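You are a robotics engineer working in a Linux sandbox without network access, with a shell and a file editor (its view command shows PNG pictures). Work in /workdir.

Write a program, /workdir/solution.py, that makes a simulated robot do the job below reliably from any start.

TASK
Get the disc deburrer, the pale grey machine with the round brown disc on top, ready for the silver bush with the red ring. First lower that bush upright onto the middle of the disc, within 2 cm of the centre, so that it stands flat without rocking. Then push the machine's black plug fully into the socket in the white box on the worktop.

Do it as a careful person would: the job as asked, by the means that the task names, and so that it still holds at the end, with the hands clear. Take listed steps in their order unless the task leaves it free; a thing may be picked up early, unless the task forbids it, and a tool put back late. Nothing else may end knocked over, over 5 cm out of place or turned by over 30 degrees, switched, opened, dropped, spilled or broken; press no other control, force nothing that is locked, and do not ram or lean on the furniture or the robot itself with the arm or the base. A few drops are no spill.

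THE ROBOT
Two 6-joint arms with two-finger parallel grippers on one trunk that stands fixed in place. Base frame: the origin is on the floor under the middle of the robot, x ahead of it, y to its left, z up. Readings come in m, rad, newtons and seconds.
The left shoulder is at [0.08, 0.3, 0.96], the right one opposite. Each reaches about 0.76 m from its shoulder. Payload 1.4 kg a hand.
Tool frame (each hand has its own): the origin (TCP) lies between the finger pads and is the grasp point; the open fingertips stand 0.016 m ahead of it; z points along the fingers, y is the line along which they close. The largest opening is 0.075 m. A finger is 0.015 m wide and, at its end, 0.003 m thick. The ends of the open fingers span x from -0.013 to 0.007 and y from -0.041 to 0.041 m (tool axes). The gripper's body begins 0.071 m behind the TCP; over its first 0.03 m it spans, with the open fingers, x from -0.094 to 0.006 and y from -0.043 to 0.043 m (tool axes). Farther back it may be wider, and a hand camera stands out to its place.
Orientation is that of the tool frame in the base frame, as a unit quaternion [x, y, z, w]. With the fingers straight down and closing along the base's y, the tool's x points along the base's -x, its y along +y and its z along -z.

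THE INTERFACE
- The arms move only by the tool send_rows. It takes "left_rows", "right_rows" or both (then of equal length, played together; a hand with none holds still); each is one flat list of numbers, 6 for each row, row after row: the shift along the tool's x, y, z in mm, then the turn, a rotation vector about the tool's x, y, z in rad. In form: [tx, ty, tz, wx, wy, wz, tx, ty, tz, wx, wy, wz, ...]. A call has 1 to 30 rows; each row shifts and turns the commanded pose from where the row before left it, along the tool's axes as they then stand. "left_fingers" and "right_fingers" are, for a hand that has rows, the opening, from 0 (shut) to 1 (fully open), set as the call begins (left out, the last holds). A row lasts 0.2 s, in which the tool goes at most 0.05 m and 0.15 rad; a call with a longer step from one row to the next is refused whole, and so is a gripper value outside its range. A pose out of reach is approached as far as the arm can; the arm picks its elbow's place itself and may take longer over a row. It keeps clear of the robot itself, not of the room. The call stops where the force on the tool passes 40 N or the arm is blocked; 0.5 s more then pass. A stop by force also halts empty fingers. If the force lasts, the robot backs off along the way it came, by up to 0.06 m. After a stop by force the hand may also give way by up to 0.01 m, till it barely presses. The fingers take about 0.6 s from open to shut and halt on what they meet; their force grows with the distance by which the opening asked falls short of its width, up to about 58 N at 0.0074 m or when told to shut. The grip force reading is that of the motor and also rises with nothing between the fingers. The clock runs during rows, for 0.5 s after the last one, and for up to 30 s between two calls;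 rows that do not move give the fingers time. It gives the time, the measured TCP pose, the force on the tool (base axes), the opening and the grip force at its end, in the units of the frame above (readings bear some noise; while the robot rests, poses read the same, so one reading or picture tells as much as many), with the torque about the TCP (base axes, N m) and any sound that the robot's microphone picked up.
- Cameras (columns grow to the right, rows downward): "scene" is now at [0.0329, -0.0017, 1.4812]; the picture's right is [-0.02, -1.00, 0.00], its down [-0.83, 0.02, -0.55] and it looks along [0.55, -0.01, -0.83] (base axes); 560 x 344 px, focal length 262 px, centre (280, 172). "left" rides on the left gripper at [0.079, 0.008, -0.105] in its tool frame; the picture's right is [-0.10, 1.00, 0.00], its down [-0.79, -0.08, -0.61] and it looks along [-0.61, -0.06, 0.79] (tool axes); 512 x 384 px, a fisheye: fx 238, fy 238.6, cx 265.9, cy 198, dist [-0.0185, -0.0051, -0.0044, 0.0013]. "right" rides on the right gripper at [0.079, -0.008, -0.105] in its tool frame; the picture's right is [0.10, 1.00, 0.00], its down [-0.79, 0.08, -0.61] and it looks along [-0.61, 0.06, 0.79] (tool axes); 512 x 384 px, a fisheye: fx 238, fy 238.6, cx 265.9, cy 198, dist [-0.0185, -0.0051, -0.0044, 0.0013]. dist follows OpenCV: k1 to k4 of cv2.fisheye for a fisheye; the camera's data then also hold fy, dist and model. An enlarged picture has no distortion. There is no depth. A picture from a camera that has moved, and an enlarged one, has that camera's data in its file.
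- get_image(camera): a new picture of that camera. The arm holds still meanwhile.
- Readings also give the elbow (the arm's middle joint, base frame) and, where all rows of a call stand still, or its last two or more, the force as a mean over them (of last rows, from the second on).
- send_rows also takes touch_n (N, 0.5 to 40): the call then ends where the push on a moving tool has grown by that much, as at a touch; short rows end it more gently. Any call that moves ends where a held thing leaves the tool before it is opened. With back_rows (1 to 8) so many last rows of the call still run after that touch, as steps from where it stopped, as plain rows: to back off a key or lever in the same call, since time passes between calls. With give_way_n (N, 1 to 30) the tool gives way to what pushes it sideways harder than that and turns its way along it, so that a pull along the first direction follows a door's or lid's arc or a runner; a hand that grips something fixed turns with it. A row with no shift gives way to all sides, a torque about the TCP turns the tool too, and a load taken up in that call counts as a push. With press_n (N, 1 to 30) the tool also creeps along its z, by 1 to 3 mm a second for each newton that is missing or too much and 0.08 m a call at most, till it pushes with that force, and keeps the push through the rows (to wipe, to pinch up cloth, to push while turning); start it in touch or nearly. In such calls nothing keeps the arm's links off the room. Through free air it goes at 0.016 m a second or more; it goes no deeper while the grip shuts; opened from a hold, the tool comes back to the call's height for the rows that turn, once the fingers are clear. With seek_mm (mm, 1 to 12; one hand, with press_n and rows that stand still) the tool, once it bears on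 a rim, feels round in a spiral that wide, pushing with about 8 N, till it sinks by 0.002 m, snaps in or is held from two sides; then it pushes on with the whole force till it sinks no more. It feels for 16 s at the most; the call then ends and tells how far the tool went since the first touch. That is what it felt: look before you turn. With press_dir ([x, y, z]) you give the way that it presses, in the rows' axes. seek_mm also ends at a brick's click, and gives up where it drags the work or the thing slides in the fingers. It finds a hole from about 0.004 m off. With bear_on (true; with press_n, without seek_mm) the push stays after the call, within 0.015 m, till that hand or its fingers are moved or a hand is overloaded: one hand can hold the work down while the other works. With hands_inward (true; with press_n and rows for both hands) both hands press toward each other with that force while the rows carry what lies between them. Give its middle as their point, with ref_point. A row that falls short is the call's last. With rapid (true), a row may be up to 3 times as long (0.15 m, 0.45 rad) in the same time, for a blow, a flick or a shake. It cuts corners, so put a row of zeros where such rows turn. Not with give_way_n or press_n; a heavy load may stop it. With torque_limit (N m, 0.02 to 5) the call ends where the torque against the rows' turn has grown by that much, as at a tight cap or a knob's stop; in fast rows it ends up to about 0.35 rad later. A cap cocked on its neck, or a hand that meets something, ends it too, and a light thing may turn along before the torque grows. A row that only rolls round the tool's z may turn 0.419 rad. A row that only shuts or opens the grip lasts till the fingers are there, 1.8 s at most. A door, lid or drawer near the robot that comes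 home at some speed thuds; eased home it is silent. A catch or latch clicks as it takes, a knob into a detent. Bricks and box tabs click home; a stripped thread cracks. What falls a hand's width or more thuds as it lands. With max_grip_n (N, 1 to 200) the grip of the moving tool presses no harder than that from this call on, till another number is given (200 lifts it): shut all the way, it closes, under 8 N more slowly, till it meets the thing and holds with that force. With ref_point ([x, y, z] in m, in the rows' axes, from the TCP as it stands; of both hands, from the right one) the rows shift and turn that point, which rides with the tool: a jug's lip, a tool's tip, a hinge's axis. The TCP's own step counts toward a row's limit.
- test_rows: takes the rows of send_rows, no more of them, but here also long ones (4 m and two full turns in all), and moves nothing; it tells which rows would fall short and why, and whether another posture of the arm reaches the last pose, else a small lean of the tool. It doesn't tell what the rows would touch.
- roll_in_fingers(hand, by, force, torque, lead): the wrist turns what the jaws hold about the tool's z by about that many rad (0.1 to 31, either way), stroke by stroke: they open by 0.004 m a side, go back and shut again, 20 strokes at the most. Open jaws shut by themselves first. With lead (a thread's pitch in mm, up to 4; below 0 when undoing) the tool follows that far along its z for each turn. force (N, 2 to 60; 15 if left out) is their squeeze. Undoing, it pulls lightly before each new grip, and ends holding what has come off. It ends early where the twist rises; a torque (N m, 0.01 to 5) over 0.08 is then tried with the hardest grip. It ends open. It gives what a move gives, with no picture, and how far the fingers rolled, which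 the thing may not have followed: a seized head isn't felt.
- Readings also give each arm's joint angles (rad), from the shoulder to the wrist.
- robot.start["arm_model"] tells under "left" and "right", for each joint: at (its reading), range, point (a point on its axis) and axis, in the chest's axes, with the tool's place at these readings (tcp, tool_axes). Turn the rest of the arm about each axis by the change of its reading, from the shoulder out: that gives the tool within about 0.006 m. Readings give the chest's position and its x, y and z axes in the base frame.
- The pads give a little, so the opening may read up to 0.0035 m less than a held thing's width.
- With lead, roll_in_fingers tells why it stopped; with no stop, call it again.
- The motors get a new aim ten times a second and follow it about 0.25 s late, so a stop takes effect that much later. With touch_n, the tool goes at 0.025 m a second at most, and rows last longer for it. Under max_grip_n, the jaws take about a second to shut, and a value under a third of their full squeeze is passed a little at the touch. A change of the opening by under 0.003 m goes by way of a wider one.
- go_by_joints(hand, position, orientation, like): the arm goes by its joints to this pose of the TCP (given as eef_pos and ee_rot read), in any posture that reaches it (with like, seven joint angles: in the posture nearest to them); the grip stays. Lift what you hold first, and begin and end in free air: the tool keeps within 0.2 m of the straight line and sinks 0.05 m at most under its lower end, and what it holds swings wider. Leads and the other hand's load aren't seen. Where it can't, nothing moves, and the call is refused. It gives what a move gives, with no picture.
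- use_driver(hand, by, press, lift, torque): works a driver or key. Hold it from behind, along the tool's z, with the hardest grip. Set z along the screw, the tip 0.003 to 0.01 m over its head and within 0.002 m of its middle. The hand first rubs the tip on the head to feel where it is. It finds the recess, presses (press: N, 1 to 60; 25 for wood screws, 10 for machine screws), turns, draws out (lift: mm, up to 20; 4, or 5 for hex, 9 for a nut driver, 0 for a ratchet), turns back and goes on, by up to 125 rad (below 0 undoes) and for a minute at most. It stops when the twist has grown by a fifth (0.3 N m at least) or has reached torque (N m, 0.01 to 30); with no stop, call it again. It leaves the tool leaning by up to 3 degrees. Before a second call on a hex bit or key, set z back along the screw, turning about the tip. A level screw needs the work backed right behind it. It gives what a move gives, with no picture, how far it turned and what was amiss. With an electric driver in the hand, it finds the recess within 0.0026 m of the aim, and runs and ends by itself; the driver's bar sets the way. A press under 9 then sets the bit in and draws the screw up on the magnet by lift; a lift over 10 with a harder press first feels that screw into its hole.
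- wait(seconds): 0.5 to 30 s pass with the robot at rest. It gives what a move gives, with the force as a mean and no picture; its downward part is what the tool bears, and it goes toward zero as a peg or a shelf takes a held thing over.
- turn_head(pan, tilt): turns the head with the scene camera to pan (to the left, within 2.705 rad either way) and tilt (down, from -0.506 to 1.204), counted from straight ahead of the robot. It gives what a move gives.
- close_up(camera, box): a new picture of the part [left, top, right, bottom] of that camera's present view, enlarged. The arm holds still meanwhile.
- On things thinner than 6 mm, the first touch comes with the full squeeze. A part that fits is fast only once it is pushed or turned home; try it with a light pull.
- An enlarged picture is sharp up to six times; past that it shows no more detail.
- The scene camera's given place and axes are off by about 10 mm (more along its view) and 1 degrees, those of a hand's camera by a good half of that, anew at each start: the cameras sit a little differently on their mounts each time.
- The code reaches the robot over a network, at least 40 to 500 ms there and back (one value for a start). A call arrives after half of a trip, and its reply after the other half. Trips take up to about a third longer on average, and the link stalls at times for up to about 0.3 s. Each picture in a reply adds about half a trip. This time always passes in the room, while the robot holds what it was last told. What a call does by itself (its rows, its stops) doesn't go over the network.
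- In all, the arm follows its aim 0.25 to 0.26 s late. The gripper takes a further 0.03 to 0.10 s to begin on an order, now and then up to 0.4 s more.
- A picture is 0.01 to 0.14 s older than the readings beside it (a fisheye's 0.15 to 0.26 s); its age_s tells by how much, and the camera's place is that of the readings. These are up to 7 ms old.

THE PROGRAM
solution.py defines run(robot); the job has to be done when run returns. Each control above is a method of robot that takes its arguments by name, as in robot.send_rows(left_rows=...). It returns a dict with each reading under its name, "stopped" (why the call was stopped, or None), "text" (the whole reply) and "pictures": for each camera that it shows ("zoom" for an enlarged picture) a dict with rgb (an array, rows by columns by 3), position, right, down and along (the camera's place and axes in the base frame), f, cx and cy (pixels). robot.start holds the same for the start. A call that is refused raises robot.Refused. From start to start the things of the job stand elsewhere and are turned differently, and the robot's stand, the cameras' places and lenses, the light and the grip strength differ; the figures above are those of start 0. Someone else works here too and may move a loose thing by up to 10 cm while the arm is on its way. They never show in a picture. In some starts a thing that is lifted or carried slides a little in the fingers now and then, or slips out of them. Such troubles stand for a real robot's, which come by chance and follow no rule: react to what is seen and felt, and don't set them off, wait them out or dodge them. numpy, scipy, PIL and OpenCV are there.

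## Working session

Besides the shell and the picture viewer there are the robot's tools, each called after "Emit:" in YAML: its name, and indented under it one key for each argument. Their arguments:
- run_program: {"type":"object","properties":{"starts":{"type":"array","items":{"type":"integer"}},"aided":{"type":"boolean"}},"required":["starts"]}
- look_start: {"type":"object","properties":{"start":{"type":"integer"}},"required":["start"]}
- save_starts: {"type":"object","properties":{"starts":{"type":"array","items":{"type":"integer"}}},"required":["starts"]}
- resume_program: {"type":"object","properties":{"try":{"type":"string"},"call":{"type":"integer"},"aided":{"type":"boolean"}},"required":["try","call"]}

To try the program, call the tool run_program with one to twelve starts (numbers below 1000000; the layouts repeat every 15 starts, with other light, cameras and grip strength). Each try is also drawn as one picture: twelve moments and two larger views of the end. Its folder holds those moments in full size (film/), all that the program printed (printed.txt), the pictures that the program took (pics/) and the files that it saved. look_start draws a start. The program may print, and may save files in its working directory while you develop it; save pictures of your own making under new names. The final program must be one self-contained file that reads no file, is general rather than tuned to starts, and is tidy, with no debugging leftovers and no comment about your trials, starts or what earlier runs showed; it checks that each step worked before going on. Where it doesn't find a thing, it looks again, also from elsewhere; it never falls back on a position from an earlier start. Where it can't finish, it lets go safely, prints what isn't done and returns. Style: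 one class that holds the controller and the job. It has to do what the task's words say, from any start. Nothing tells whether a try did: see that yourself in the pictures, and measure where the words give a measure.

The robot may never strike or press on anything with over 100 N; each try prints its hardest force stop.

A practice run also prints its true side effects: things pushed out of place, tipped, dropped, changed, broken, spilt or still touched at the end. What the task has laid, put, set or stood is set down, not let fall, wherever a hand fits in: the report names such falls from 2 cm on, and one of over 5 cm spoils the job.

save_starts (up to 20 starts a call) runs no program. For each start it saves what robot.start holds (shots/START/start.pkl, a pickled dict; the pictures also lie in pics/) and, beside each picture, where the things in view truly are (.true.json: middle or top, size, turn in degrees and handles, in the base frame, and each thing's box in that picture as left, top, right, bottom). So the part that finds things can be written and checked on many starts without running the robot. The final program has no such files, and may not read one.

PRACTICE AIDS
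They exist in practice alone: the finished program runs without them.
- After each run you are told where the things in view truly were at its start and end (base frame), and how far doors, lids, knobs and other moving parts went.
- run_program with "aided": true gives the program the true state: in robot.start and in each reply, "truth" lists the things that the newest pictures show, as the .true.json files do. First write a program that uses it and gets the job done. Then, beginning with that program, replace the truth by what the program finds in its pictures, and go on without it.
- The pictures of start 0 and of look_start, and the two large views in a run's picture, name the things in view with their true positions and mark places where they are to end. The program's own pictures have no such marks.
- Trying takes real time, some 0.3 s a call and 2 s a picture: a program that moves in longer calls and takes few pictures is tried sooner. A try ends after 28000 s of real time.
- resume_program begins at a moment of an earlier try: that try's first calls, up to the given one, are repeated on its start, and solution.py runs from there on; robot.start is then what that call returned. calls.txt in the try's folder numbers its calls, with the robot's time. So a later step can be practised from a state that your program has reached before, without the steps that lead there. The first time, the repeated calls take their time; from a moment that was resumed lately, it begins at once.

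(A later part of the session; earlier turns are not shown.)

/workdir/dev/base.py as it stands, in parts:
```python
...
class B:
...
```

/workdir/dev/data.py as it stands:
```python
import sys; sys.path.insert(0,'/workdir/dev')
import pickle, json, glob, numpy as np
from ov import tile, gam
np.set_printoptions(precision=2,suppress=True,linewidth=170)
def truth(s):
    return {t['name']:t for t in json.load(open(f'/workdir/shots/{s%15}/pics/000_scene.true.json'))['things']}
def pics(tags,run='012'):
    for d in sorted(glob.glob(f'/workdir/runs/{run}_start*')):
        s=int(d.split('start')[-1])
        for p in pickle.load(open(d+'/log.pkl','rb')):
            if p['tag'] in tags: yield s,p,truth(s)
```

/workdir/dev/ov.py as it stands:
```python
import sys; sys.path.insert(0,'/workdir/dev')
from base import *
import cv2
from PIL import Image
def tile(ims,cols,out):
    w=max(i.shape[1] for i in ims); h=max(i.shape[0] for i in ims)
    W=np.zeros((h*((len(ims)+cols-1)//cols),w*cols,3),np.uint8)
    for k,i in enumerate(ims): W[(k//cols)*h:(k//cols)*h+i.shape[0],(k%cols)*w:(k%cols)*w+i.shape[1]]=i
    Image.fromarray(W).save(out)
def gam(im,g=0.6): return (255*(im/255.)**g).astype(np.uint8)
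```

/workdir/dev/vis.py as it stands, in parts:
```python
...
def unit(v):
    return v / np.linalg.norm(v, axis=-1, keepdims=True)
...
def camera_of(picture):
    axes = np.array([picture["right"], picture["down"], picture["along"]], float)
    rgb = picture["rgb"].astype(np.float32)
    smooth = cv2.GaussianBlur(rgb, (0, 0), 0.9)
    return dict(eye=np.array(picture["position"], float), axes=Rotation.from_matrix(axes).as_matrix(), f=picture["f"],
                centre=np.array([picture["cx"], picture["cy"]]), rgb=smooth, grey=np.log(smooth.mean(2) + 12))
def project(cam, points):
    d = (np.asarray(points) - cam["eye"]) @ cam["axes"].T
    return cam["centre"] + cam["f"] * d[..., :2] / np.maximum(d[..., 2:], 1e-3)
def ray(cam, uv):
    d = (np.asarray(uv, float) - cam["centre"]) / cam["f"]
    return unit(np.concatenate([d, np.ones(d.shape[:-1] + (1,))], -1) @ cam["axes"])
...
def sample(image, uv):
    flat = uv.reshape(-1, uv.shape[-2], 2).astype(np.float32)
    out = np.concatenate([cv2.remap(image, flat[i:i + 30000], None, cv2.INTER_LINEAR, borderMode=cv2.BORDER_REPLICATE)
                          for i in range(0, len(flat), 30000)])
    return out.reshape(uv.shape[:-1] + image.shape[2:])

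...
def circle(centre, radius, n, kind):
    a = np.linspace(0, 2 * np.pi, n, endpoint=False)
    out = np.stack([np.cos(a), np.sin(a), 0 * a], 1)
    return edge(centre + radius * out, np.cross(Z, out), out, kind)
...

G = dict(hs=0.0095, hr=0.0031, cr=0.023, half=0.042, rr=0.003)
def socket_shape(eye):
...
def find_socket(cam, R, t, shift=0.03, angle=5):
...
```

View /workdir/dev/t.png

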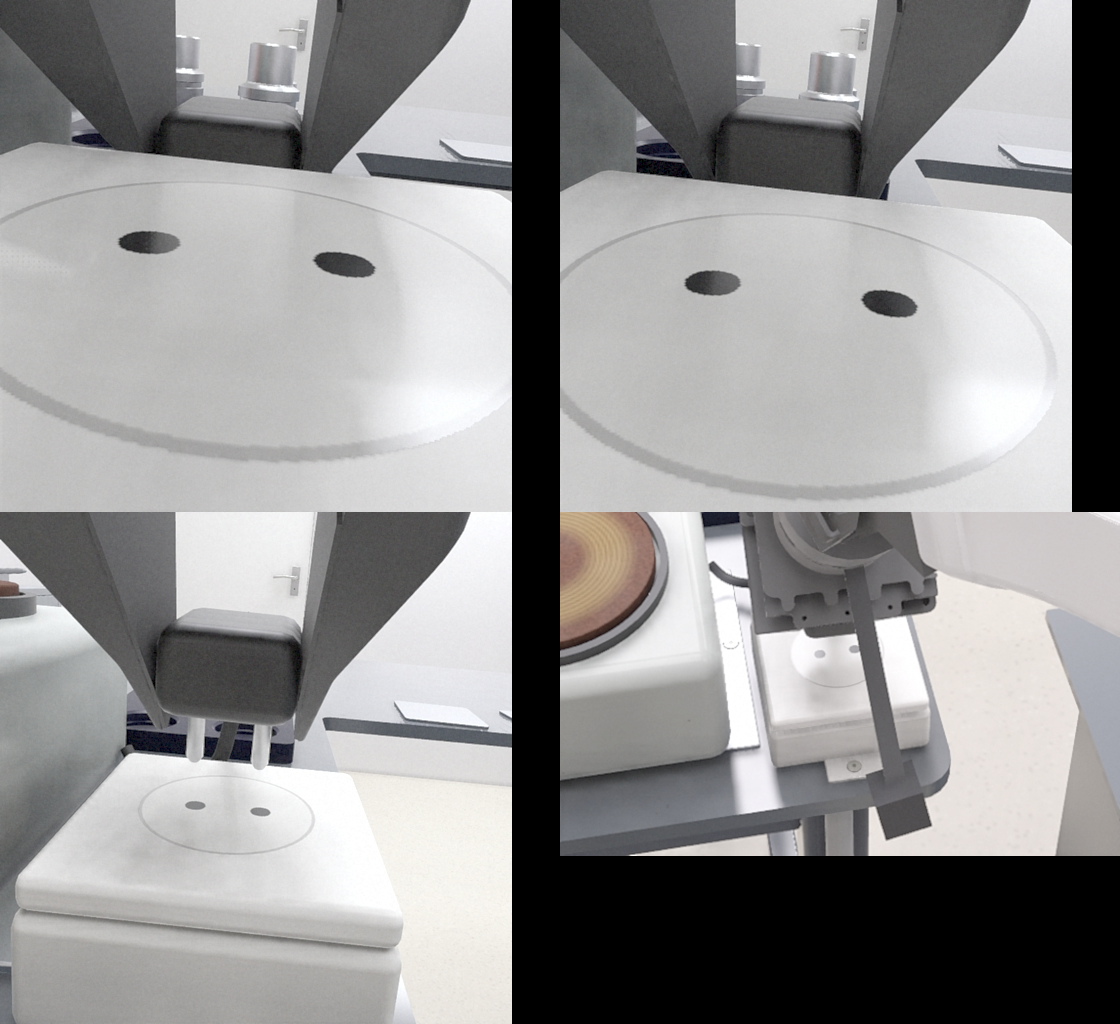

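```bash
cd /workdir/dev; sed -i 's/^G = dict(hs=0.0095, hr=0.0031, cr=0.023, half=0.042, rr=0.003)/G = dict(hs=0.0095, hr=0.0028, cr=0.02485, half=0.04195, rr=0.00285)/' vis.py
cat > t_tip.py <<'E'
from data import *
from vis import *
from scipy.spatial.transform import Rotation as Rot
def tips(cam,R,t,w):
    out=[]
    for s in (1,-1):
        tip=t+R@[0.007,s*(w/2+0.0015),0.016]
        uv=project(cam,tip); k=cam['f']/np.linalg.norm(tip-cam['eye'])
        d=unit(project(cam,tip+R@[0.0004,0,0.001])-uv)
        g=cam['grey']; yy,xx=np.indices(g.shape); P=np.dstack([xx,yy])-uv
        near=np.linalg.norm(P,axis=2)<0.022*k
        lo,hi=np.percentile(g[near],[2,70])
        lin=np.exp(g); dark=(lin<(np.exp(lo)+np.exp(hi))/2)
        n,lab,st,_=cv2.connectedComponentsWithStats((dark&(np.linalg.norm(P,axis=2)<0.04*k)).astype(np.uint8))
        m=lab==1+st[1:,4].argmax()
        a=P[m]@d; sel=a>a.max()-0.001*k
        c=P[m][sel].mean(0); c=c+d*(a.max()-c@d)
        out.append((tip,uv+c,hi-lo))
    return out
ims=[]
for tag in ['rcal','lcal']:
  E=[]
  for s,p,T in pics([tag]):
    h='right' if tag[0]=='r' else 'left'
    cam=camera_of(p); r=p['r']; R=Rot.from_quat(r[h+'_ee_rot']).as_matrix(); t=np.array(r[h+'_eef_pos'])
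    o=tips(cam,R,t,r[h+'_gripper_width'])
    A=sum(np.eye(3)-np.outer(ray(cam,u),ray(cam,u)) for P,u,c in o); b=sum((np.eye(3)-np.outer(ray(cam,u),ray(cam,u)))@P for P,u,c in o)
    eye=np.linalg.solve(A,b)
    res=[np.linalg.norm(np.cross(P-eye,ray(cam,u)))*1000 for P,u,c in o]
    E.append(R.T@(eye-cam['eye'])*1000)
    print(tag,s,r[h+'_gripper_width'],'nominal',R.T@(cam['eye']-t)*1000,'err',E[-1],np.array(res),np.array([c for _,_,c in o]))
    for P,u,c in o:
        x,y=np.round(u).astype(int); im=cv2.resize(p['rgb'][y-15:y+25,x-20:x+20],None,fx=4,fy=4,interpolation=cv2.INTER_NEAREST).copy()
        cv2.circle(im,tuple(np.round((u-[x-20,y-15]+.5)*4).astype(int).tolist()),2,(0,255,0),-1); ims.append(im)
  print(np.mean(E,0),np.std(E,0))
tile(ims[:12]+ims[20:32],6,'t.png')
E
python3 t_tip.py
```

```text
rcal 15 0.0751 nominal [  79.28   -9.06 -104.25] err [-0.19  2.84 -2.16] [0.37 0.37] [1.41 1.73]
rcal 16 0.075 nominal [  79.52   -6.39 -104.39] err [-9.38 -0.74  6.44] [0.47 0.47] [1.51 1.78]
rcal 17 0.0751 nominal [  79.69   -6.11 -104.73] err [ 7.23 -3.38  4.77] [0.07 0.07] [1.32 1.56]
rcal 20 0.0749 nominal [  79.2    -8.21 -103.69] err [  4.73  -0.09 -11.04] [0.11 0.11] [1.46 1.69]
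rcal 21 0.075 nominal [  79.48   -9.03 -103.11] err [-7.12  9.76  2.78] [0.54 0.54] [1.46 1.67]
rcal 23 0.0751 nominal [  79.17   -6.18 -104.08] err [  6.88   3.73 -10.21] [0.06 0.06] [1.42 1.7 ]
rcal 24 0.075 nominal [  79.34   -9.44 -104.55] err [-4.97 -0.23 10.1 ] [0.18 0.18] [1.47 1.61]
rcal 26 0.075 nominal [  79.05   -6.39 -104.37] err [ 6.23 -1.6  -1.11] [0.07 0.07] [1.46 1.6 ]
rcal 28 0.0749 nominal [  79.08   -8.31 -104.14] err [3.97 3.16 0.11] [0.39 0.39] [1.46 1.66]
rcal 29 0.075 nominal [  79.04   -8.34 -102.98] err [1.4  4.77 2.49] [0.09 0.09] [1.44 1.71]
[0.88 1.82 0.22] [5.78 3.62 6.42]
lcal 15 0.0751 nominal [  78.97    8.45 -105.32] err [-3.28 -0.14  5.9 ] [0.32 0.32] [1.72 1.6 ]
lcal 16 0.075 nominal [  77.65    7.67 -105.15] err [-2.02 -1.68  5.63] [0.25 0.25] [1.68 1.55]
lcal 17 0.0751 nominal [  78.      6.73 -105.39] err [14.53  0.52 -4.69] [0.04 0.04] [1.7  1.57]
lcal 20 0.0749 nominal [  78.43    7.37 -105.44] err [-0.21 -1.31 12.83] [0.01 0.01] [1.67 1.44]
lcal 21 0.075 nominal [  78.5     7.66 -105.32] err [-0.61 -5.43 -6.42] [0.07 0.07] [1.73 1.55]
lcal 23 0.0751 nominal [  77.78    7.08 -104.93] err [ 7.02  2.71 -1.31] [0. 0.] [1.67 1.51]
lcal 24 0.075 nominal [  78.31    8.29 -105.17] err [ 5.36  2.32 -3.16] [0.27 0.27] [1.72 1.58]
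lcal 26 0.075 nominal [  78.      7.31 -105.25] err [ 7.81 -3.9  -4.2 ] [0.32 0.32] [1.73 1.57]
lcal 28 0.0749 nominal [  78.64    8.09 -105.35] err [10.14  1.63 -4.43] [0.13 0.13] [1.66 1.52]
lcal 29 0.075 nominal [  78.06    8.11 -105.74] err [10.26  1.34 -2.74] [0.05 0.05] [1.76 1.54]
[ 4.9  -0.4  -0.26] [5.77 2.55 5.92]
```

View /workdir/dev/t.png

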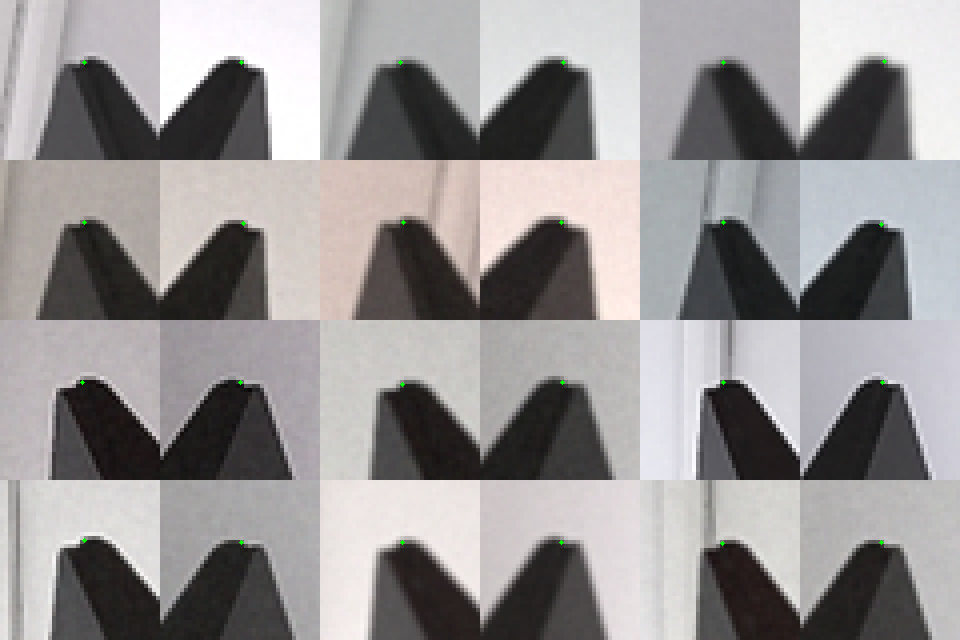

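```bash
cd /workdir/dev; cat > t_col.py <<'E'
from data import *
from vis import *
ims=[];cache=[]
for s,p,T in pics(['plug','rlook','rpre']):
    cam=camera_of(p); S=np.r_[T['socket']['centre'][:2],0.909]
    f=find_socket(cam,np.eye(3),S,0.03,5 if p['tag']!='plug' else 1.5)
    # move the camera so that the socket is where it truly is
    cam['eye']=S+f['R'].T@(cam['eye']-f['t']); cam['axes']=cam['axes']@f['R']
    P=[t for t in p['r']['truth'] if t['name']=='disc deburrer plug']
    P=P[0] if P else T['disc deburrer plug']
    cache.append((s,p['tag'],p,cam,P,S,f['score']))
pickle.dump(cache,open('plugs.pkl','wb'))
for tag in ['plug','rlook','rpre']:
  for s,tg,p,cam,P,S,sc in cache:
    if tg!=tag: continue
    c=np.array(P['centre'])+[0,0,0.0095]; u=project(cam,c); k=cam['f']/np.linalg.norm(c-cam['eye'])
    M=np.array([[2.4/k*1000,0,0],[0,2.4/k*1000,0]]); M[:,2]=110-M[:,:2]@u
    im=cv2.warpAffine(p['rgb'],M,(220,220),flags=cv2.INTER_CUBIC)
    ims.append(im if tag=='plug' else im[::-1,::-1])
    if s in(15,17,23): print(s,tag,round(sc,2),'top',sample(cam['rgb'],project(cam,[c+[0,0,.012]])[None])[0,0],'plate',sample(cam['rgb'],project(cam,[S+[-0.033,0,0]])[None])[0,0])
tile([gam(i,0.8) for i in ims],5,'t.png')
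E
python3 t_col.py
```

```text
15 plug 0.85 top [104.06  97.89 101.58] plate [253.87 253.45 251.08]
17 plug 0.77 top [ 93.65  94.52 106.42] plate [216.88 219.27 232.38]
23 plug 0.84 top [89.45 90.99 97.1 ] plate [237.2  236.87 242.53]
15 rlook 0.8 top [70.26 68.75 71.21] plate [233.47 229.49 231.24]
17 rlook 0.69 top [83.25 83.07 85.61] plate [223.95 222.95 223.84]
23 rlook 0.74 top [72.21 75.3  78.64] plate [223.62 230.61 235.25]
15 rpre 0.79 top [80.14 79.01 81.96] plate [252.42 249.19 252.31]
17 rpre 0.82 top [74.88 74.47 77.01] plate [175.9  174.5  174.68]
23 rpre 0.83 top [68.43 71.92 74.37] plate [206.49 213.24 216.  ]
```

View /workdir/dev/t.png

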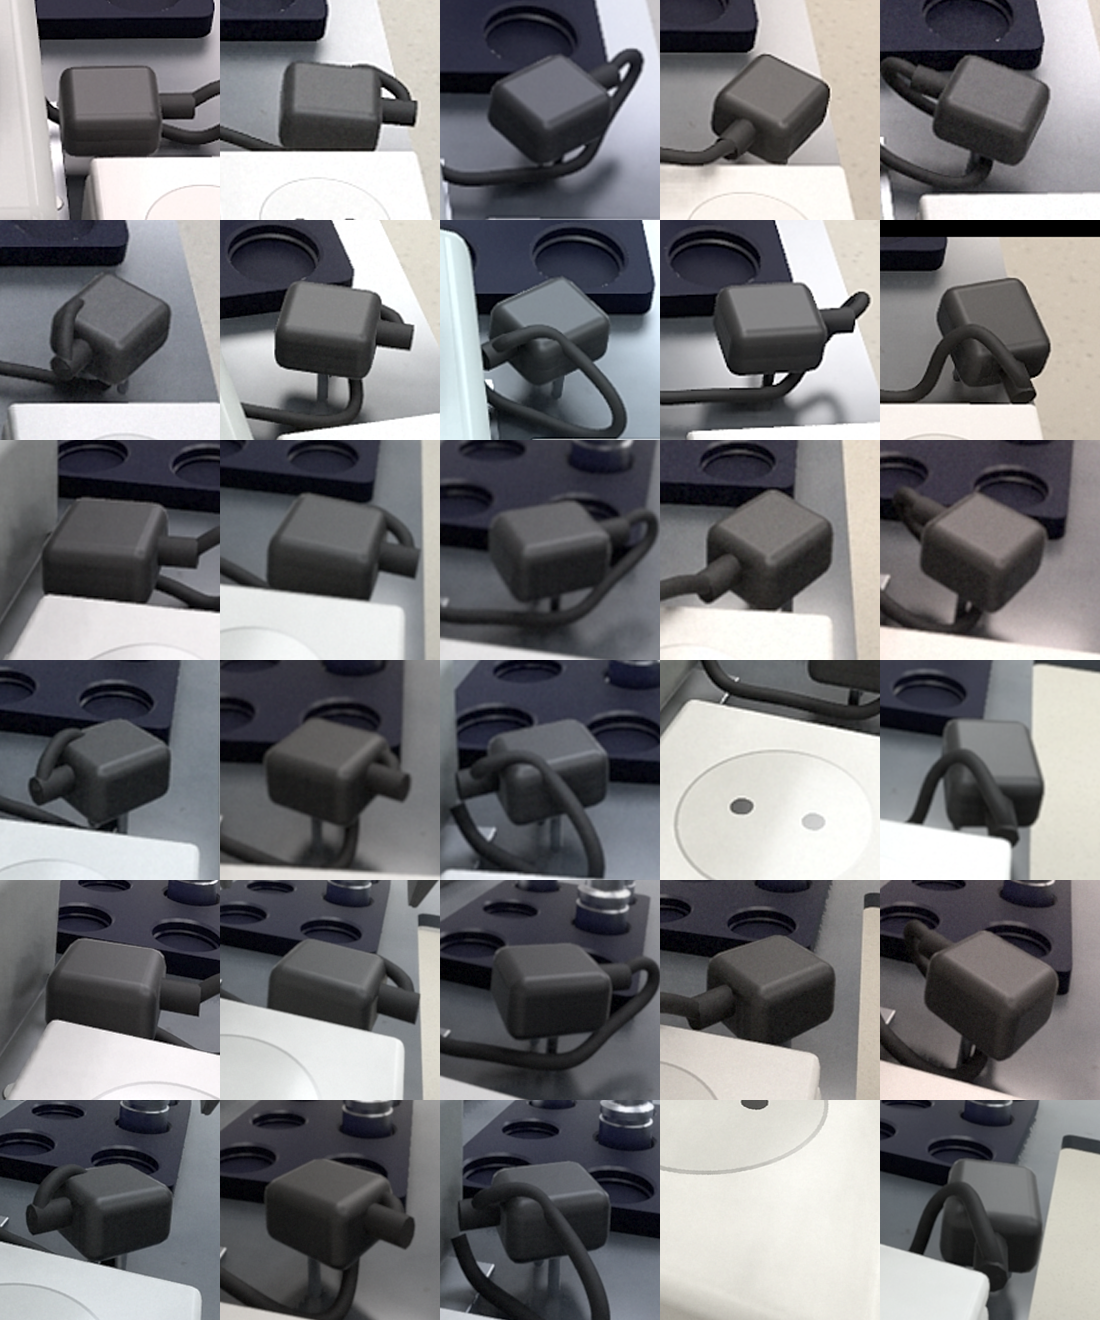

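```bash
cd /workdir/dev; cat > p1.py <<'E'
"""Stand the red-ringed bush on the deburrer's disc, then push the deburrer's plug into its socket."""
import itertools

import cv2
import numpy as np
from numpy.linalg import inv, norm
from scipy.spatial.transform import Rotation

X, Y, Z = np.eye(3)
DARK, BRIGHT, EITHER, LINE = 1, -1, 0, 2    # an outline is darker inside, brighter inside, either, or a thin dark line


# ---------------------------------------------------------------- geometry (poses are 4 x 4; all of it broadcasts)

def unit(v):
    return v / (norm(v, axis=-1, keepdims=True) + 1e-12)


def turn(vector):
    return Rotation.from_rotvec(np.reshape(vector, (-1, 3))).as_matrix().reshape(np.shape(vector)[:-1] + (3, 3))


def about(axis, degrees):
    return turn(np.multiply.outer(np.radians(degrees), axis))


def pose(place, R=np.eye(3)):
    P = np.zeros(np.broadcast_shapes(np.shape(place)[:-1], R.shape[:-2]) + (4, 4))
    P[..., :3, :3], P[..., :3, 3], P[..., 3, 3] = R, place, 1
    return P


def at(P):
    return P[..., :3, 3]


def axes(P):
    return P[..., :3, :3]


def apply(P, points):
    return points @ axes(P).swapaxes(-1, -2) + (at(P) if np.ndim(points) == 1 else at(P)[..., None, :])


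def moved(P, shift, angle=np.zeros(3)):
    """P shifted, and turned about its own origin, both in base axes."""
    return pose(at(P) + shift, turn(angle) @ axes(P))


def twist(A, B):
    """The shift and the turn that take pose A to pose B."""
    R = axes(B) @ axes(A).swapaxes(-1, -2)
    angle = Rotation.from_matrix(R.reshape(-1, 3, 3)).as_rotvec().reshape(R.shape[:-1])
    return np.concatenate([at(B) - at(A), angle], -1)


def grid(*ranges):
    return np.stack(np.meshgrid(*ranges, indexing="ij"), -1).reshape(-1, len(ranges))


def shades(box, eye, points):
    """Whether a box (pose, half sizes) lies between the eye and the points."""
    eye, points = apply(inv(box[0]), eye), apply(inv(box[0]), points)
    a, b = [(side * np.array(box[1]) - eye) / (points - eye + 1e-12) for side in (-1, 1)]
    near, far = np.minimum(a, b).max(-1), np.maximum(a, b).min(-1)
    return (near < far) & (near < 1) & (far > 0)


def distance(box, points):
    """Signed distance of points from a box."""
    d = np.abs(apply(inv(box[0]), points)) - box[1]
    return norm(np.maximum(d, 0), axis=-1) + np.minimum(d.max(-1), 0)


def spread(shift, degrees):
    """Standard deviations of a pose."""
    return np.r_[np.broadcast_to(shift, 3), np.radians(np.broadcast_to(degrees, 3))]


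# ---------------------------------------------------------------- pictures

def camera(picture):
    rgb = cv2.GaussianBlur(picture["rgb"].astype(np.float32), (0, 0), 0.9)
    R = Rotation.from_matrix(np.array([picture[k] for k in ("right", "down", "along")]).T).as_matrix()
    return dict(pose=pose(picture["position"], R), f=picture["f"], centre=np.array([picture["cx"], picture["cy"]]),
                size=np.array(rgb.shape[1::-1]), rgb=rgb, grey=np.log(rgb.mean(2) + 12), screens=[],
                red=(rgb[..., 0] - rgb[..., 1:].max(2)) / (rgb[..., 0] + 25))


def project(cam, points):
    d = (points - at(cam["pose"])) @ axes(cam["pose"])
    return cam["centre"] + cam["f"] * d[..., :2] / np.maximum(d[..., 2:], 1e-3)


def ray(cam, uv):
    d = (uv - cam["centre"]) / cam["f"]
    return unit(np.concatenate([d, np.ones_like(d[..., :1])], -1)) @ axes(cam["pose"]).T


def on_level(cam, uv, z):
    d = ray(cam, uv)
    return at(cam["pose"]) + d * (z - cam["pose"][2, 3]) / d[..., 2:]


def scale(cam, point):
    """Pixels to the metre at a point."""
    return cam["f"] / np.maximum((point - at(cam["pose"])) @ cam["pose"][:3, 2], 1e-3)


def within(cam, uv, margin=3):
    return ((uv > margin) & (uv < cam["size"] - 1 - margin)).all(-1)


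def sample(image, uv):
    spots = np.resize(uv.astype(np.float32), (uv.size // 1024 + 1, 512, 2))
    values = cv2.remap(image, spots, None, cv2.INTER_LINEAR, borderMode=cv2.BORDER_REPLICATE)
    return values.reshape((-1,) + image.shape[2:])[:uv.size // 2].reshape(uv.shape[:-1] + image.shape[2:])


# ---------------------------------------------------------------- outlines
# An outline has one row for each point: place, tangent, outward direction, kind and weight, in the thing's frame.

def outline(points, tangent, outward, kind, weight=1.0):
    parts = [np.broadcast_to(v, points.shape) for v in (points, tangent, outward)]
    return np.concatenate(parts + [np.broadcast_to(v, points.shape[:-1])[..., None] for v in (kind, weight)], -1)


def joined(*parts):
    lead = np.broadcast_shapes(*[p.shape[:-2] for p in parts])
    return np.concatenate([np.broadcast_to(p, lead + p.shape[-2:]) for p in parts], -2)


def circle(centre, radius, n, kind, axis=Z):
    out = about(axis, np.arange(n) * 360 / n) @ X
    return outline(centre + radius * out, np.cross(axis, out), out, kind)


def rod(eye, start, end, radius, n, kind):
    """The two flanks of a cylinder."""
    along = unit(end - start)
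    side = unit(np.cross(along, start - eye))[..., None, :]
    return joined(*[outline(np.linspace(start, end, n) + radius * out, along, out, kind) for out in (side, -side)])


def block(eye, centre, half, radius, n, kind):
    """The silhouette of a box with rounded edges."""
    inner, parts = np.array(half) - radius, []
    for k, sa, sb in itertools.product(range(3), (1, -1), (1, -1)):
        e, a, b = np.roll(np.eye(3), -k, 0) * [[1], [sa], [sb]]
        middle, count = centre + inner * (a + b), max(2, round(n * inner[k] / inner.max()))
        flanks = rod(eye, middle - inner * e, middle + inner * e, radius, count, kind)
        flanks = np.where((flanks[..., :1, 6:9] @ (a + b) > 0)[..., None], flanks[..., :count, :], flanks[..., count:, :])
        flanks[..., 10] = (flanks[..., 6:9] @ a >= 0) & (flanks[..., 6:9] @ b >= 0)
        parts.append(flanks)
    return joined(*parts)


def seen_as(cam, shape, P):
    """A thing's outline at pose P: points, pixels, pixel normals, their change with a shift, kinds and weights."""
    eye = at(cam["pose"])
    rows = shape(apply(inv(P), eye))
    points, R = apply(P, rows[..., :3]), axes(P).swapaxes(-1, -2)
    plane = np.cross(rows[..., 3:6] @ R, points - eye)
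    plane *= np.sign((plane * (rows[..., 6:9] @ R)).sum(-1, keepdims=True) + 1e-15)
    normal = plane @ cam["pose"][:3, :2]
    gain = plane / (norm(normal, axis=-1, keepdims=True) + 1e-12) * scale(cam, points)[..., None]
    uv = project(cam, points)
    shown = within(cam, uv)
    for box in cam["screens"]:
        shown &= ~shades(box, eye, points)
    return points, uv, unit(normal), gain, rows[..., 9], rows[..., 10] * shown, rows[..., 10]


def nearest_edges(image, uv, normal, kind, reach, weak, width):
    """For each point, the way along its normal to the best edge of its kind, and that edge's strength (0 to 1)."""
    s = np.arange(-2 * (reach + width + 1), 2 * (reach + width + 1) + 1) / 2
    spots = uv[:, None] + s[:, None] * normal[:, None]
    side = 1.5 * normal[:, None, ::-1] * (1, -1)
    level = sum(sample(image, spots + k * side) for k in (-1, 0, 1)) / 3
    slope = np.roll(level, -2, 1) - np.roll(level, 2, 1)
    left, right = np.roll(level, 2 * width, 1), np.roll(level, -2 * width, 1)
    dip = 1.5 * (np.minimum(left, right) - level)
    r = np.select([kind[:, None] == LINE, kind[:, None] == EITHER], [dip, np.abs(slope)], kind[:, None] * slope)
    before, after = np.roll(r, 1, 1), np.roll(r, -1, 1)
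    peak = (r >= before) & (r > after) & (r > weak) & (np.abs(s) <= reach)
    merit = peak * r / (np.abs(r) + 4 * weak) * np.exp(-(s / reach) ** 2)
    best = np.arange(len(uv)), merit.argmax(1)
    a, b, c = before[best], r[best], after[best]
    way = s[best[1]] + np.clip(0.25 * (a - c) / np.minimum(a - 2 * b + c, -1e-9), -0.25, 0.25)
    return way, peak[best] * b / (np.abs(b) + 2 * weak)


def fit(cam, shape, P, sigma, reach=0.005, prior=None, channel="grey", weak=0.015):
    """Draw an outline onto the picture's edges, from pose P on, held to the prior pose by the deviations sigma."""
    prior, hold = P if prior is None else prior, np.diag(sigma ** -2.0)
    pixels = scale(cam, at(P))
    for span in np.ceil(np.geomspace(max(2, reach * pixels), 2, 7)).astype(int):
        points, uv, normal, gain, kind, weight, whole = seen_as(cam, shape, P)
        use = weight > 0
        if use.sum() < 8:
            return dict(pose=P, score=0.0, shown=0.0, info=0 * hold)
        way, strength = nearest_edges(cam[channel], uv[use], normal[use], kind[use], span, weak,
                                      max(2, round(0.0007 * pixels)))
        J = np.hstack([gain[use], np.cross(points[use] - at(P), gain[use])])
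        x = np.zeros(6)
        for width in np.geomspace(span, max(0.8, span / 5), 6):
            w = weight[use] * strength / (1 + ((way - J @ x) / width) ** 2) ** 2 / max(1, span / 3) ** 2 / 2
            info = J.T @ (w[:, None] * J)
            x = np.linalg.solve(info + hold, J.T @ (w * way) + hold @ twist(P, prior))
        P = moved(P, x[:3], x[3:])
    met = strength * np.exp(-((way - J @ x) / max(1.5, 0.0005 * pixels)) ** 2)
    return dict(pose=P, score=np.average(met, weights=weight[use]), shown=weight.sum() / whole.sum(), info=info)


def merit(found):
    return found["score"] * found["shown"] ** 0.3


def likeliest(cam, shape, poses, count):
    """Of many poses, some unlike ones whose outlines run best along the picture's edges."""
    pixels = np.median(scale(cam, at(poses)))
    soft = cv2.GaussianBlur(cam["grey"], (0, 0), 0.0009 * pixels)
    slopes = np.dstack(np.gradient(soft)[::-1]) * 0.001 * pixels
    scores = []
    for part in np.array_split(poses, len(poses) // 2000 + 1):
        _, uv, normal, _, kind, weight, whole = seen_as(cam, shape, part)
        slope = sample(slopes, uv)
        size = norm(slope, axis=-1)
        cosine = (slope * normal).sum(-1) / (size + 1e-9)
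        met = np.where(kind * cosine < 0, 0, cosine ** 8) * size / (size + 0.04)
        scores.append((met * weight + 0.2 * (whole - weight)).sum(-1) / whole.sum(-1))
    left, chosen = poses[np.argsort(-np.concatenate(scores))[:2000]], []
    while len(left) and len(chosen) < count:
        chosen.append(left[0])
        left = left[norm(twist(left[0], left) / spread(0.006, 18), axis=1) > 1]
    return chosen
E
cat > p2.py <<'E'


# ---------------------------------------------------------------- the things (sizes in m)
G = dict(px=0.018, py=0.020, pz=0.012, pr=0.004, ta=0.9, sr=0.005, sl=0.036, sz=0.0, s0=0.024)

def socket_outline(eye):
    """Origin: the middle of the plate's top; the holes lie along y."""
    rim = block(eye, -0.005 * Z, (0.042, 0.042, 0.005), 0.003, 24, EITHER)
    rim[..., 10] *= (rim[..., 2] > -0.004) & (np.abs(rim[..., 5]) < 0.5)
    holes = [circle(side * 0.0095 * Y, 0.0028, 16, DARK) for side in (1, -1)]
    return joined(rim, circle(0 * Z, 0.02485, 48, LINE), *holes)


def plug_body(eye, n=5):
    half = np.array([G['px'], G['py'], G['pz']]); inner = half - G['pr']
    parts = [block(eye, 0 * Z, half, G['pr'], n, EITHER)]
    for side, along in ((X, Y), (-X, Y), (Y, X), (-Y, X)):
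        middle = inner * (side + Z) + G['pr'] * (np.sin(G['ta']) * side + np.cos(G['ta']) * Z)
        facing = ((eye - middle) @ side > 0.25 * norm(eye, axis=-1)) & (eye[..., 2] - middle[2] > 0.15 * norm(eye, axis=-1))
        points = np.linspace(middle - inner * along, middle + inner * along, n) + 0 * eye[..., None, :]
        parts.append(outline(points, along, side - Z, BRIGHT, 0.6 * facing[..., None]))
    return joined(*parts)


def plug_stub(eye):
    stub = rod(eye, -G['s0'] * Y + G['sz'] * Z, -G['sl'] * Y + G['sz'] * Z, G['sr'], 7, EITHER)
    stub[..., 10] *= ~shades((np.eye(4), (G['px'], G['py'], G['pz'])), eye[..., None, :], stub[..., :3])
    return stub


def plug_outline(eye):
    body = plug_body(eye, 16)
    body[..., 10] *= ~shades((pose(-0.028 * Y + G['sz'] * Z), (0.005, 0.009, 0.005)), eye[..., None, :], body[..., :3])
    return joined(body, plug_stub(eye))


def find_plug(cam, places, white):
    ring = 0.011 * about(Z, np.arange(8) * 45) @ X
    uv = project(cam, places[:, None] + ring + 0.012 * Z)
    top = sample(cam["rgb"], uv) / white
    level = top.mean(-1)
    like = (level > 0.18) & (level < 0.6) & (np.ptp(top, axis=-1) < 0.16 * level) & within(cam, uv)
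    like &= np.abs(np.log(level / np.median(level, 1, keepdims=True) + 1e-9)) < 0.12
    places = places[like.sum(1) >= 6]
    if not len(places):
        return None
    poses = pose(places[:, None], about(Z, np.arange(0, 180, 10))).reshape(-1, 4, 4)
    sigma = spread((0.005, 0.005, 0.0012), (3, 3, 10))
    fits = [fit(cam, plug_outline, P @ pose(0 * Z, about(Z, a)), sigma, 0.003) for P in likeliest(cam, plug_body, poses, 5) for a in (0, 90, 180, 270)]
    return sorted(fits, key=merit, reverse=True), len(places)
E
cat > dv.py <<'E'
import pickle, sys, time
exec(open('/workdir/dev/p1.py').read()); exec(open('/workdir/dev/p2.py').read())
from ov import tile, gam
from data import truth, pics
np.set_printoptions(precision=2,suppress=True,linewidth=170)
def crop(rgb,cam,c,items,ppm=2.4,n=220,flip=False,g=0.7):
    u=project(cam,c); k=ppm*1000/scale(cam,c)
    M=np.array([[k,0,0],[0,k,0]],float)*(-1 if flip else 1); M[:,2]=n/2-M[:,:2]@u
    im=gam(cv2.warpAffine(rgb,M,(n,n),flags=cv2.INTER_CUBIC),g)
    for shape,P,col in items:
        _,uv,_,_,_,w,_=seen_as(cam,shape,P)
        for q in uv[w>0]@M[:,:2].T+M[:,2]:
            cv2.circle(im,tuple(int(round(x*16)) for x in q),10,col,-1,cv2.LINE_AA,4)
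    return im
def yaw(P): return np.degrees(np.arctan2(P[1,0],P[0,0]))
E
cat > t_plug.py <<'E'
exec(open('/workdir/dev/dv.py').read())
def items():
  for s,tag,p,oc,P,S,sc in pickle.load(open('plugs.pkl','rb')):
    if s==28 and tag!='plug': continue
    cam=camera(p); cam['pose']=pose(oc['eye'],oc['axes'].T)
    cam['screens']=[(pose(S-0.0195*Z),(0.043,0.043,0.0205)),(pose(np.r_[S[0]+0.0425,S[1]+0.147,0.9125]),(0.0775,0.088,0.0425))]
    yield s,tag,p,cam,P,S
if __name__=='__main__':
  ims=[];out=[]
  for s,tag,p,cam,P,S in sorted(items(),key=lambda i:i[1]):
    white=np.median(sample(cam['rgb'],project(cam,S+0.033*about(Z,np.arange(12)*30)@X)),0)
    t=time.time()
    places=grid(np.arange(0.05,0.2,0.003)+S[0],np.arange(-0.08,0.06,0.003)+S[1],[0.901])
    F,n=find_plug(cam,places,white)
    f=F[0]; Q=f['pose']; c=np.array(P['centre'])+0.0095*Z
    other=[g for g in F if abs((yaw(g['pose'])-yaw(Q)+180)%360-180)>30][0]
    print(s,tag,n,'%.1fs'%(time.time()-t),'score %.2f shown %.2f'%(f['score'],f['shown']),(at(Q)-c)*1000,'dyaw %.0f'%((yaw(Q)-P['yaw']+180)%360-180),'tilt %.0f/%d'%(np.degrees(np.arccos(Q[2,2])),P['tilt']),'| %.2f vs %.2f at %.0f'%(merit(f),merit(other),(yaw(other['pose'])-yaw(Q)+180)%360-180))
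    ims.append(crop(p['rgb'],cam,c,[(plug_outline,Q,(0,255,0))],flip=tag!='plug'))
  tile(ims,5,'t.png')
E
python3 t_plug.py
```

```text
15 plug 29 0.4s score 0.80 shown 0.57 [-3.63  1.61  0.51] dyaw -89 tilt 2/2 | 0.67 vs 0.67 at 180
16 plug 107 0.5s score 0.76 shown 0.69 [-2.33  1.84  0.47] dyaw -89 tilt 1/0 | 0.68 vs 0.68 at 90
17 plug 32 0.4s score 0.62 shown 1.00 [ 1.14 -1.07  0.45] dyaw 2 tilt 3/1 | 0.62 vs 0.60 at -179
20 plug 127 0.5s score 0.66 shown 0.91 [0.42 0.15 0.22] dyaw -175 tilt 5/1 | 0.64 vs 0.60 at 176
21 plug 40 0.5s score 0.68 shown 1.00 [-2.92 -0.09  0.38] dyaw 88 tilt 2/5 | 0.68 vs 0.67 at -177
23 plug 86 0.5s score 0.52 shown 1.00 [ 1.02  0.03 -0.67] dyaw -176 tilt 3/5 | 0.52 vs 0.52 at 179
24 plug 29 0.5s score 0.68 shown 1.00 [1.99 0.37 0.46] dyaw 4 tilt 1/3 | 0.68 vs 0.63 at 179
26 plug 4 0.4s score 0.61 shown 0.90 [0.8 1.  0.2] dyaw -178 tilt 6/0 | 0.59 vs 0.57 at -180
28 plug 18 0.4s score 0.65 shown 1.00 [3.18 1.61 0.44] dyaw 89 tilt 0/1 | 0.65 vs 0.63 at -91
29 plug 178 0.6s score 0.53 shown 0.98 [-1.46 -0.46  0.29] dyaw -8 tilt 1/7 | 0.53 vs 0.51 at -180
15 rlook 131 0.5s score 0.76 shown 0.73 [-3.79 -1.23  0.44] dyaw 91 tilt 1/2 | 0.69 vs 0.68 at 180
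16 rlook 136 0.5s score 0.71 shown 0.75 [-0.27  0.16  0.37] dyaw 92 tilt 6/0 | 0.65 vs 0.64 at -180
17 rlook 70 0.5s score 0.66 shown 1.00 [ 2.43  0.37 -0.72] dyaw 1 tilt 4/1 | 0.66 vs 0.63 at -177
20 rlook 124 0.5s score 0.56 shown 0.85 [0.63 1.58 0.48] dyaw -1 tilt 3/1 | 0.54 vs 0.53 at -179
21 rlook 124 0.5s score 0.63 shown 1.00 [2.96 0.43 0.86] dyaw -90 tilt 3/5 | 0.63 vs 0.58 at 179
23 rlook 109 0.5s score 0.66 shown 0.99 [ 4.54  1.18 -1.04] dyaw 4 tilt 6/5 | 0.66 vs 0.62 at -179
24 rlook 95 0.5s score 0.69 shown 1.00 [ 2.44 -0.88  0.7 ] dyaw 94 tilt 3/3 | 0.69 vs 0.63 at -90
26 rlook 153 0.5s score 0.70 shown 1.00 [ 1.67  0.98 -0.28] dyaw 1 tilt 4/0 | 0.70 vs 0.68 at 180
29 rlook 140 0.5s score 0.62 shown 0.94 [-0.53  0.64  0.21] dyaw 176 tilt 2/7 | 0.61 vs 0.55 at -178
15 rpre 59 0.5s score 0.64 shown 0.75 [-0.84 -0.22  0.49] dyaw 3 tilt 4/2 | 0.59 vs 0.59 at -178
16 rpre 84 0.5s score 0.76 shown 0.71 [1.56 1.56 0.09] dyaw 96 tilt 7/0 | 0.68 vs 0.66 at -180
17 rpre 77 0.5s score 0.69 shown 1.00 [ 3.01  0.91 -0.24] dyaw 1 tilt 4/1 | 0.69 vs 0.66 at 180
20 rpre 59 0.5s score 0.65 shown 0.79 [ 2.43  1.13 -0.5 ] dyaw -2 tilt 5/1 | 0.61 vs 0.58 at -179
21 rpre 60 0.5s score 0.58 shown 1.00 [ 4.22 -0.49 -1.  ] dyaw 0 tilt 1/5 | 0.58 vs 0.56 at -92
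23 rpre 63 0.4s score 0.65 shown 0.93 [ 6.37  1.43 -1.21] dyaw -3 tilt 4/5 | 0.64 vs 0.59 at -178
24 rpre 94 0.5s score 0.63 shown 1.00 [ 4.98  0.85 -1.62] dyaw -180 tilt 4/3 | 0.63 vs 0.60 at -87
26 rpre 29 0.4s score 0.68 shown 1.00 [ 2.37  0.97 -0.08] dyaw -179 tilt 3/0 | 0.68 vs 0.64 at 175
29 rpre 105 0.5s score 0.60 shown 0.90 [-0.11 -0.1   0.07] dyaw -1 tilt 1/7 | 0.58 vs 0.58 at -179
```

View /workdir/dev/t.png

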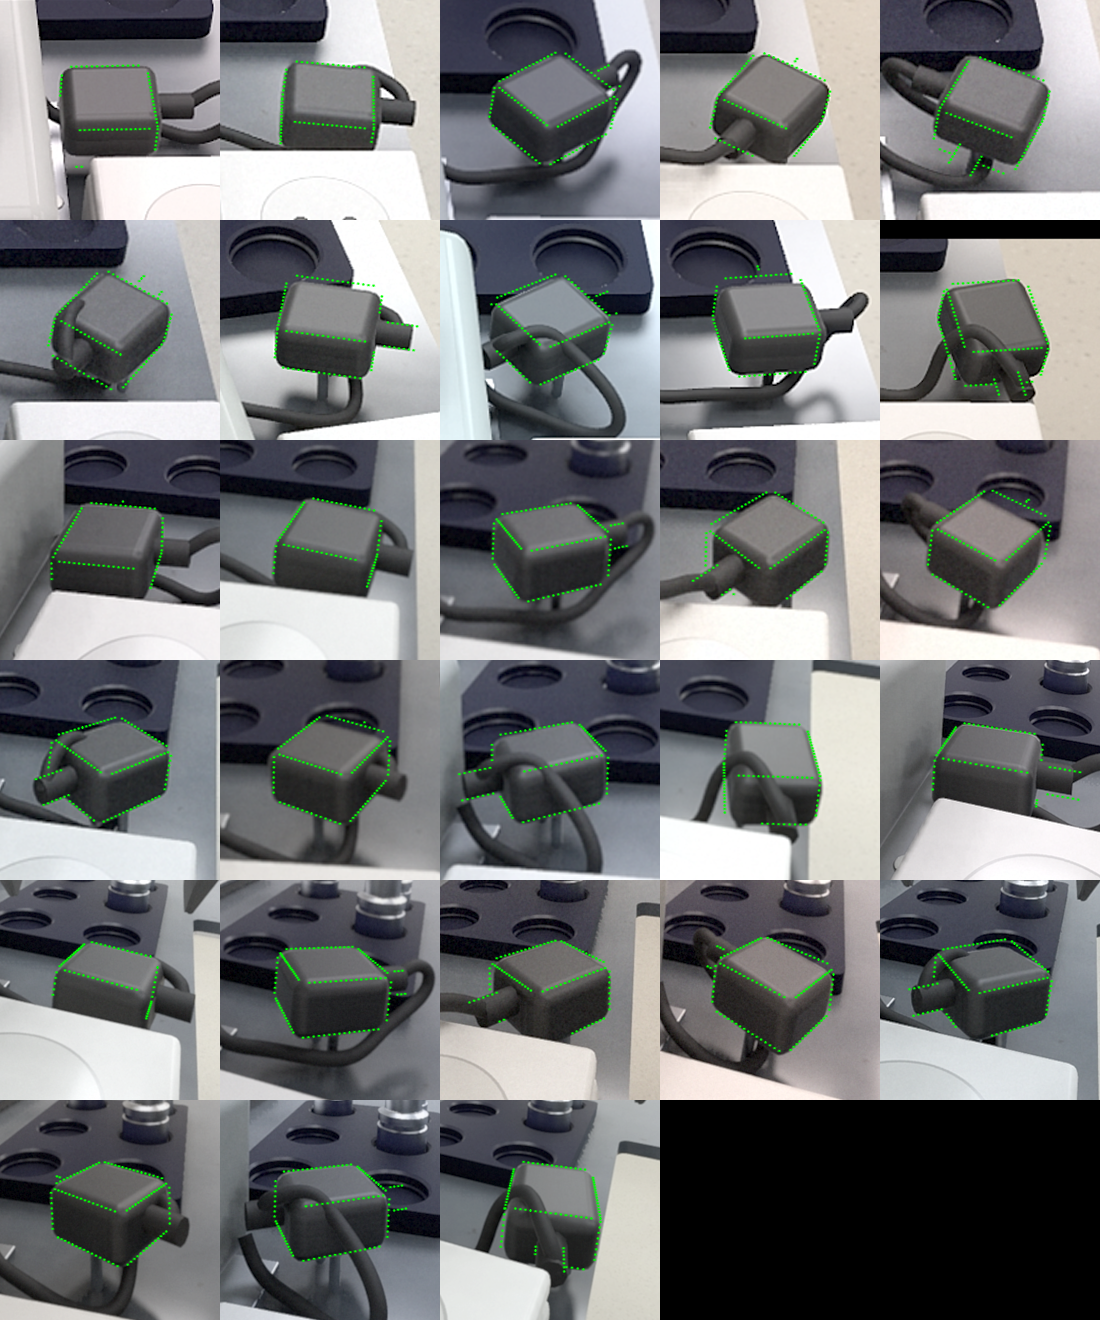

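```bash
cd /workdir/dev; cat >> dv.py <<'E'
def tune(keys,items,shape,sigma,rounds=3,step=0.0008,reach=0.0015,steps={},**kw):
    """items: [cam,P]"""
    def ev(keep=False):
        tot=0
        for it in items:
            f=fit(it[0],shape,it[1],sigma,reach,prior=it[2] if len(it)>2 else None,**kw); tot+=f['score']
            if keep: it[1]=f['pose']
        return tot/len(items)
    best=ev(True)
    for r in range(rounds):
        for k in keys:
            for d in(1,-1):
                d*=steps.get(k,step)/2**r; mv=False
                while True:
                    G[k]+=d; s=ev()
                    if s>best+3e-4: best=ev(True); mv=True
                    else: G[k]-=d; break
                if mv: break
        print('%.3f'%best,{k:round(G[k]*1000,2) for k in keys},flush=True)
E
cat > t_plug2.py <<'E'
__name__='x'; exec(open('t_plug.py').read())
its=[];meta=[]
G.update(py=0.0185,sr=0.0052,sl=0.035,s0=0.022)
for s,tag,p,cam,P,S in sorted(items(),key=lambda i:i[1]):
    Q=pose(np.array(P['centre'])+0.0095*Z,about(Z,P['yaw']))
    its.append([cam,fit(cam,plug_outline,Q,spread(0.004,4),0.003)['pose'],Q]); meta.append((s,tag,p,P))
tune(['px','py','pz','pr','ta','sr','sz','sl'],its,plug_outline,spread(0.004,4),steps=dict(ta=0.15))
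ims=[]
for (cam,Q,Q0),(s,tag,p,P) in zip(its,meta):
    print(s,tag,(at(Q)-at(Q0))*1000,axes(Q0).T@(at(Q)-at(Q0))*1000,np.degrees(axes(Q0).T@twist(Q0,Q)[3:]),P['tilt'],P['size'])
    ims.append(crop(p['rgb'],cam,at(Q0),[(plug_outline,Q,(0,255,0))],ppm=3.2,n=270,flip=tag!='plug'))
tile(ims[::2][:12],4,'t.png')
E
time python3 t_plug2.py
```

```text
0.726 {'px': 17.2, 'py': 19.3, 'pz': 11.2, 'pr': 4.0, 'ta': 600.0, 'sr': 3.6, 'sz': -0.8, 'sl': 33.4}
0.756 {'px': 17.2, 'py': 19.3, 'pz': 11.6, 'pr': 4.8, 'ta': 525.0, 'sr': 2.8, 'sz': -1.2, 'sl': 33.8}
0.764 {'px': 17.4, 'py': 19.5, 'pz': 11.6, 'pr': 5.0, 'ta': 525.0, 'sr': 2.8, 'sz': -1.2, 'sl': 34.0}
15 plug [-0.42  0.17  0.28] [-0.43  0.16  0.28] [ 0.86 -3.02  2.28] 2 [0.036, 0.04, 0.043]
16 plug [0.34 0.11 0.37] [0.32 0.17 0.37] [-0.57 -3.13  0.23] 0 [0.036, 0.04, 0.043]
17 plug [-0.08  0.35  1.03] [0.13 0.33 1.03] [ 0.63 -4.5   1.14] 1 [0.036, 0.04, 0.043]
20 plug [-0.38  0.22  1.17] [ 0.07 -0.44  1.17] [0.29 2.23 0.31] 1 [0.036, 0.04, 0.043]
21 plug [-0.55  0.02  1.3 ] [0.51 0.22 1.3 ] [-1.23  3.9  -2.07] 5 [0.036, 0.04, 0.043]
23 plug [0.34 0.03 1.17] [-0.25  0.23  1.17] [-2.24 -0.3  -1.34] 5 [0.036, 0.04, 0.043]
24 plug [-0.11 -2.2  -0.29] [ 0.9  -2.01 -0.29] [-3.19 -3.2   0.68] 3 [0.036, 0.04, 0.043]
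26 plug [-0.68  0.49  0.83] [ 0.32 -0.78  0.83] [-0.5   5.12  0.42] 0 [0.036, 0.04, 0.043]
28 plug [0.5  0.44 0.54] [0.52 0.42 0.54] [ 3.26 -4.08  1.71] 1 [0.036, 0.04, 0.043]
29 plug [-1.91 -0.52  1.07] [ 0.08 -1.98  1.07] [ 7.62  1.69 -0.04] 7 [0.036, 0.04, 0.043]
15 rlook [-0.56  0.16  0.37] [-0.56  0.15  0.37] [-1.34 -4.28  1.04] 2 [0.036, 0.04, 0.043]
16 rlook [0.79 0.   0.28] [0.78 0.13 0.28] [ 1.18 -3.71  1.23] 0 [0.036, 0.04, 0.043]
17 rlook [-2.4  -0.63  1.99] [-2.33  0.86  1.99] [ 2.33 -0.21  0.14] 1 [0.036, 0.04, 0.043]
20 rlook [ 0.24 -0.48  1.06] [0.22 0.48 1.06] [-1.85  4.94  2.53] 1 [0.036, 0.04, 0.043]
21 rlook [ 4.3   3.02 -2.68] [-2.54 -4.6  -2.68] [-4.51  0.37  0.07] 5 [0.036, 0.04, 0.043]
23 rlook [-0.33 -0.08  1.61] [ 0.29 -0.19  1.61] [-2.93 -3.49  0.91] 5 [0.036, 0.04, 0.043]
24 rlook [-2.28 -0.54  2.02] [-1.79 -1.52  2.02] [-1.31 -0.02  2.99] 3 [0.036, 0.04, 0.043]
26 rlook [-2.08 -0.29  1.98] [ 1.91 -0.86  1.98] [ 0.06  0.62 -0.05] 0 [0.036, 0.04, 0.043]
29 rlook [-1.33 -0.16  0.93] [-0.14 -1.33  0.93] [ 3.44 -1.32 -1.76] 7 [0.036, 0.04, 0.043]
15 rpre [0.13 0.9  0.14] [0.11 0.9  0.14] [-1.08 -1.6   1.84] 2 [0.036, 0.04, 0.043]
16 rpre [-0.46  0.06  1.38] [-0.47 -0.01  1.38] [0.41 0.44 0.93] 0 [0.036, 0.04, 0.043]
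17 rpre [-1.96 -0.17  2.26] [-1.7   0.98  2.26] [ 0.82 -0.1   0.61] 1 [0.036, 0.04, 0.043]
20 rpre [ 0.59 -0.23  1.16] [-0.19  0.6   1.16] [-2.8   0.1  -0.41] 1 [0.036, 0.04, 0.043]
21 rpre [-0.99 -0.77  1.65] [0.55 1.13 1.65] [-3.87 -0.64  0.09] 5 [0.036, 0.04, 0.043]
23 rpre [-0.38 -0.12  1.5 ] [ 0.35 -0.2   1.5 ] [-2.83 -3.47  0.3 ] 5 [0.036, 0.04, 0.043]
24 rpre [-3.83 -1.48  3.23] [-2.74 -3.06  3.23] [-1.53  1.09  2.37] 3 [0.036, 0.04, 0.043]
26 rpre [-2.69 -0.08  2.55] [ 2.32 -1.36  2.55] [-0.29 -0.04  0.91] 0 [0.036, 0.04, 0.043]
29 rpre [-4.07 -1.04  2.24] [ 0.1  -4.2   2.24] [4.39 0.28 0.48] 7 [0.036, 0.04, 0.043]
real	0m45.677s
user	0m45.661s
sys	0m0.208s
```

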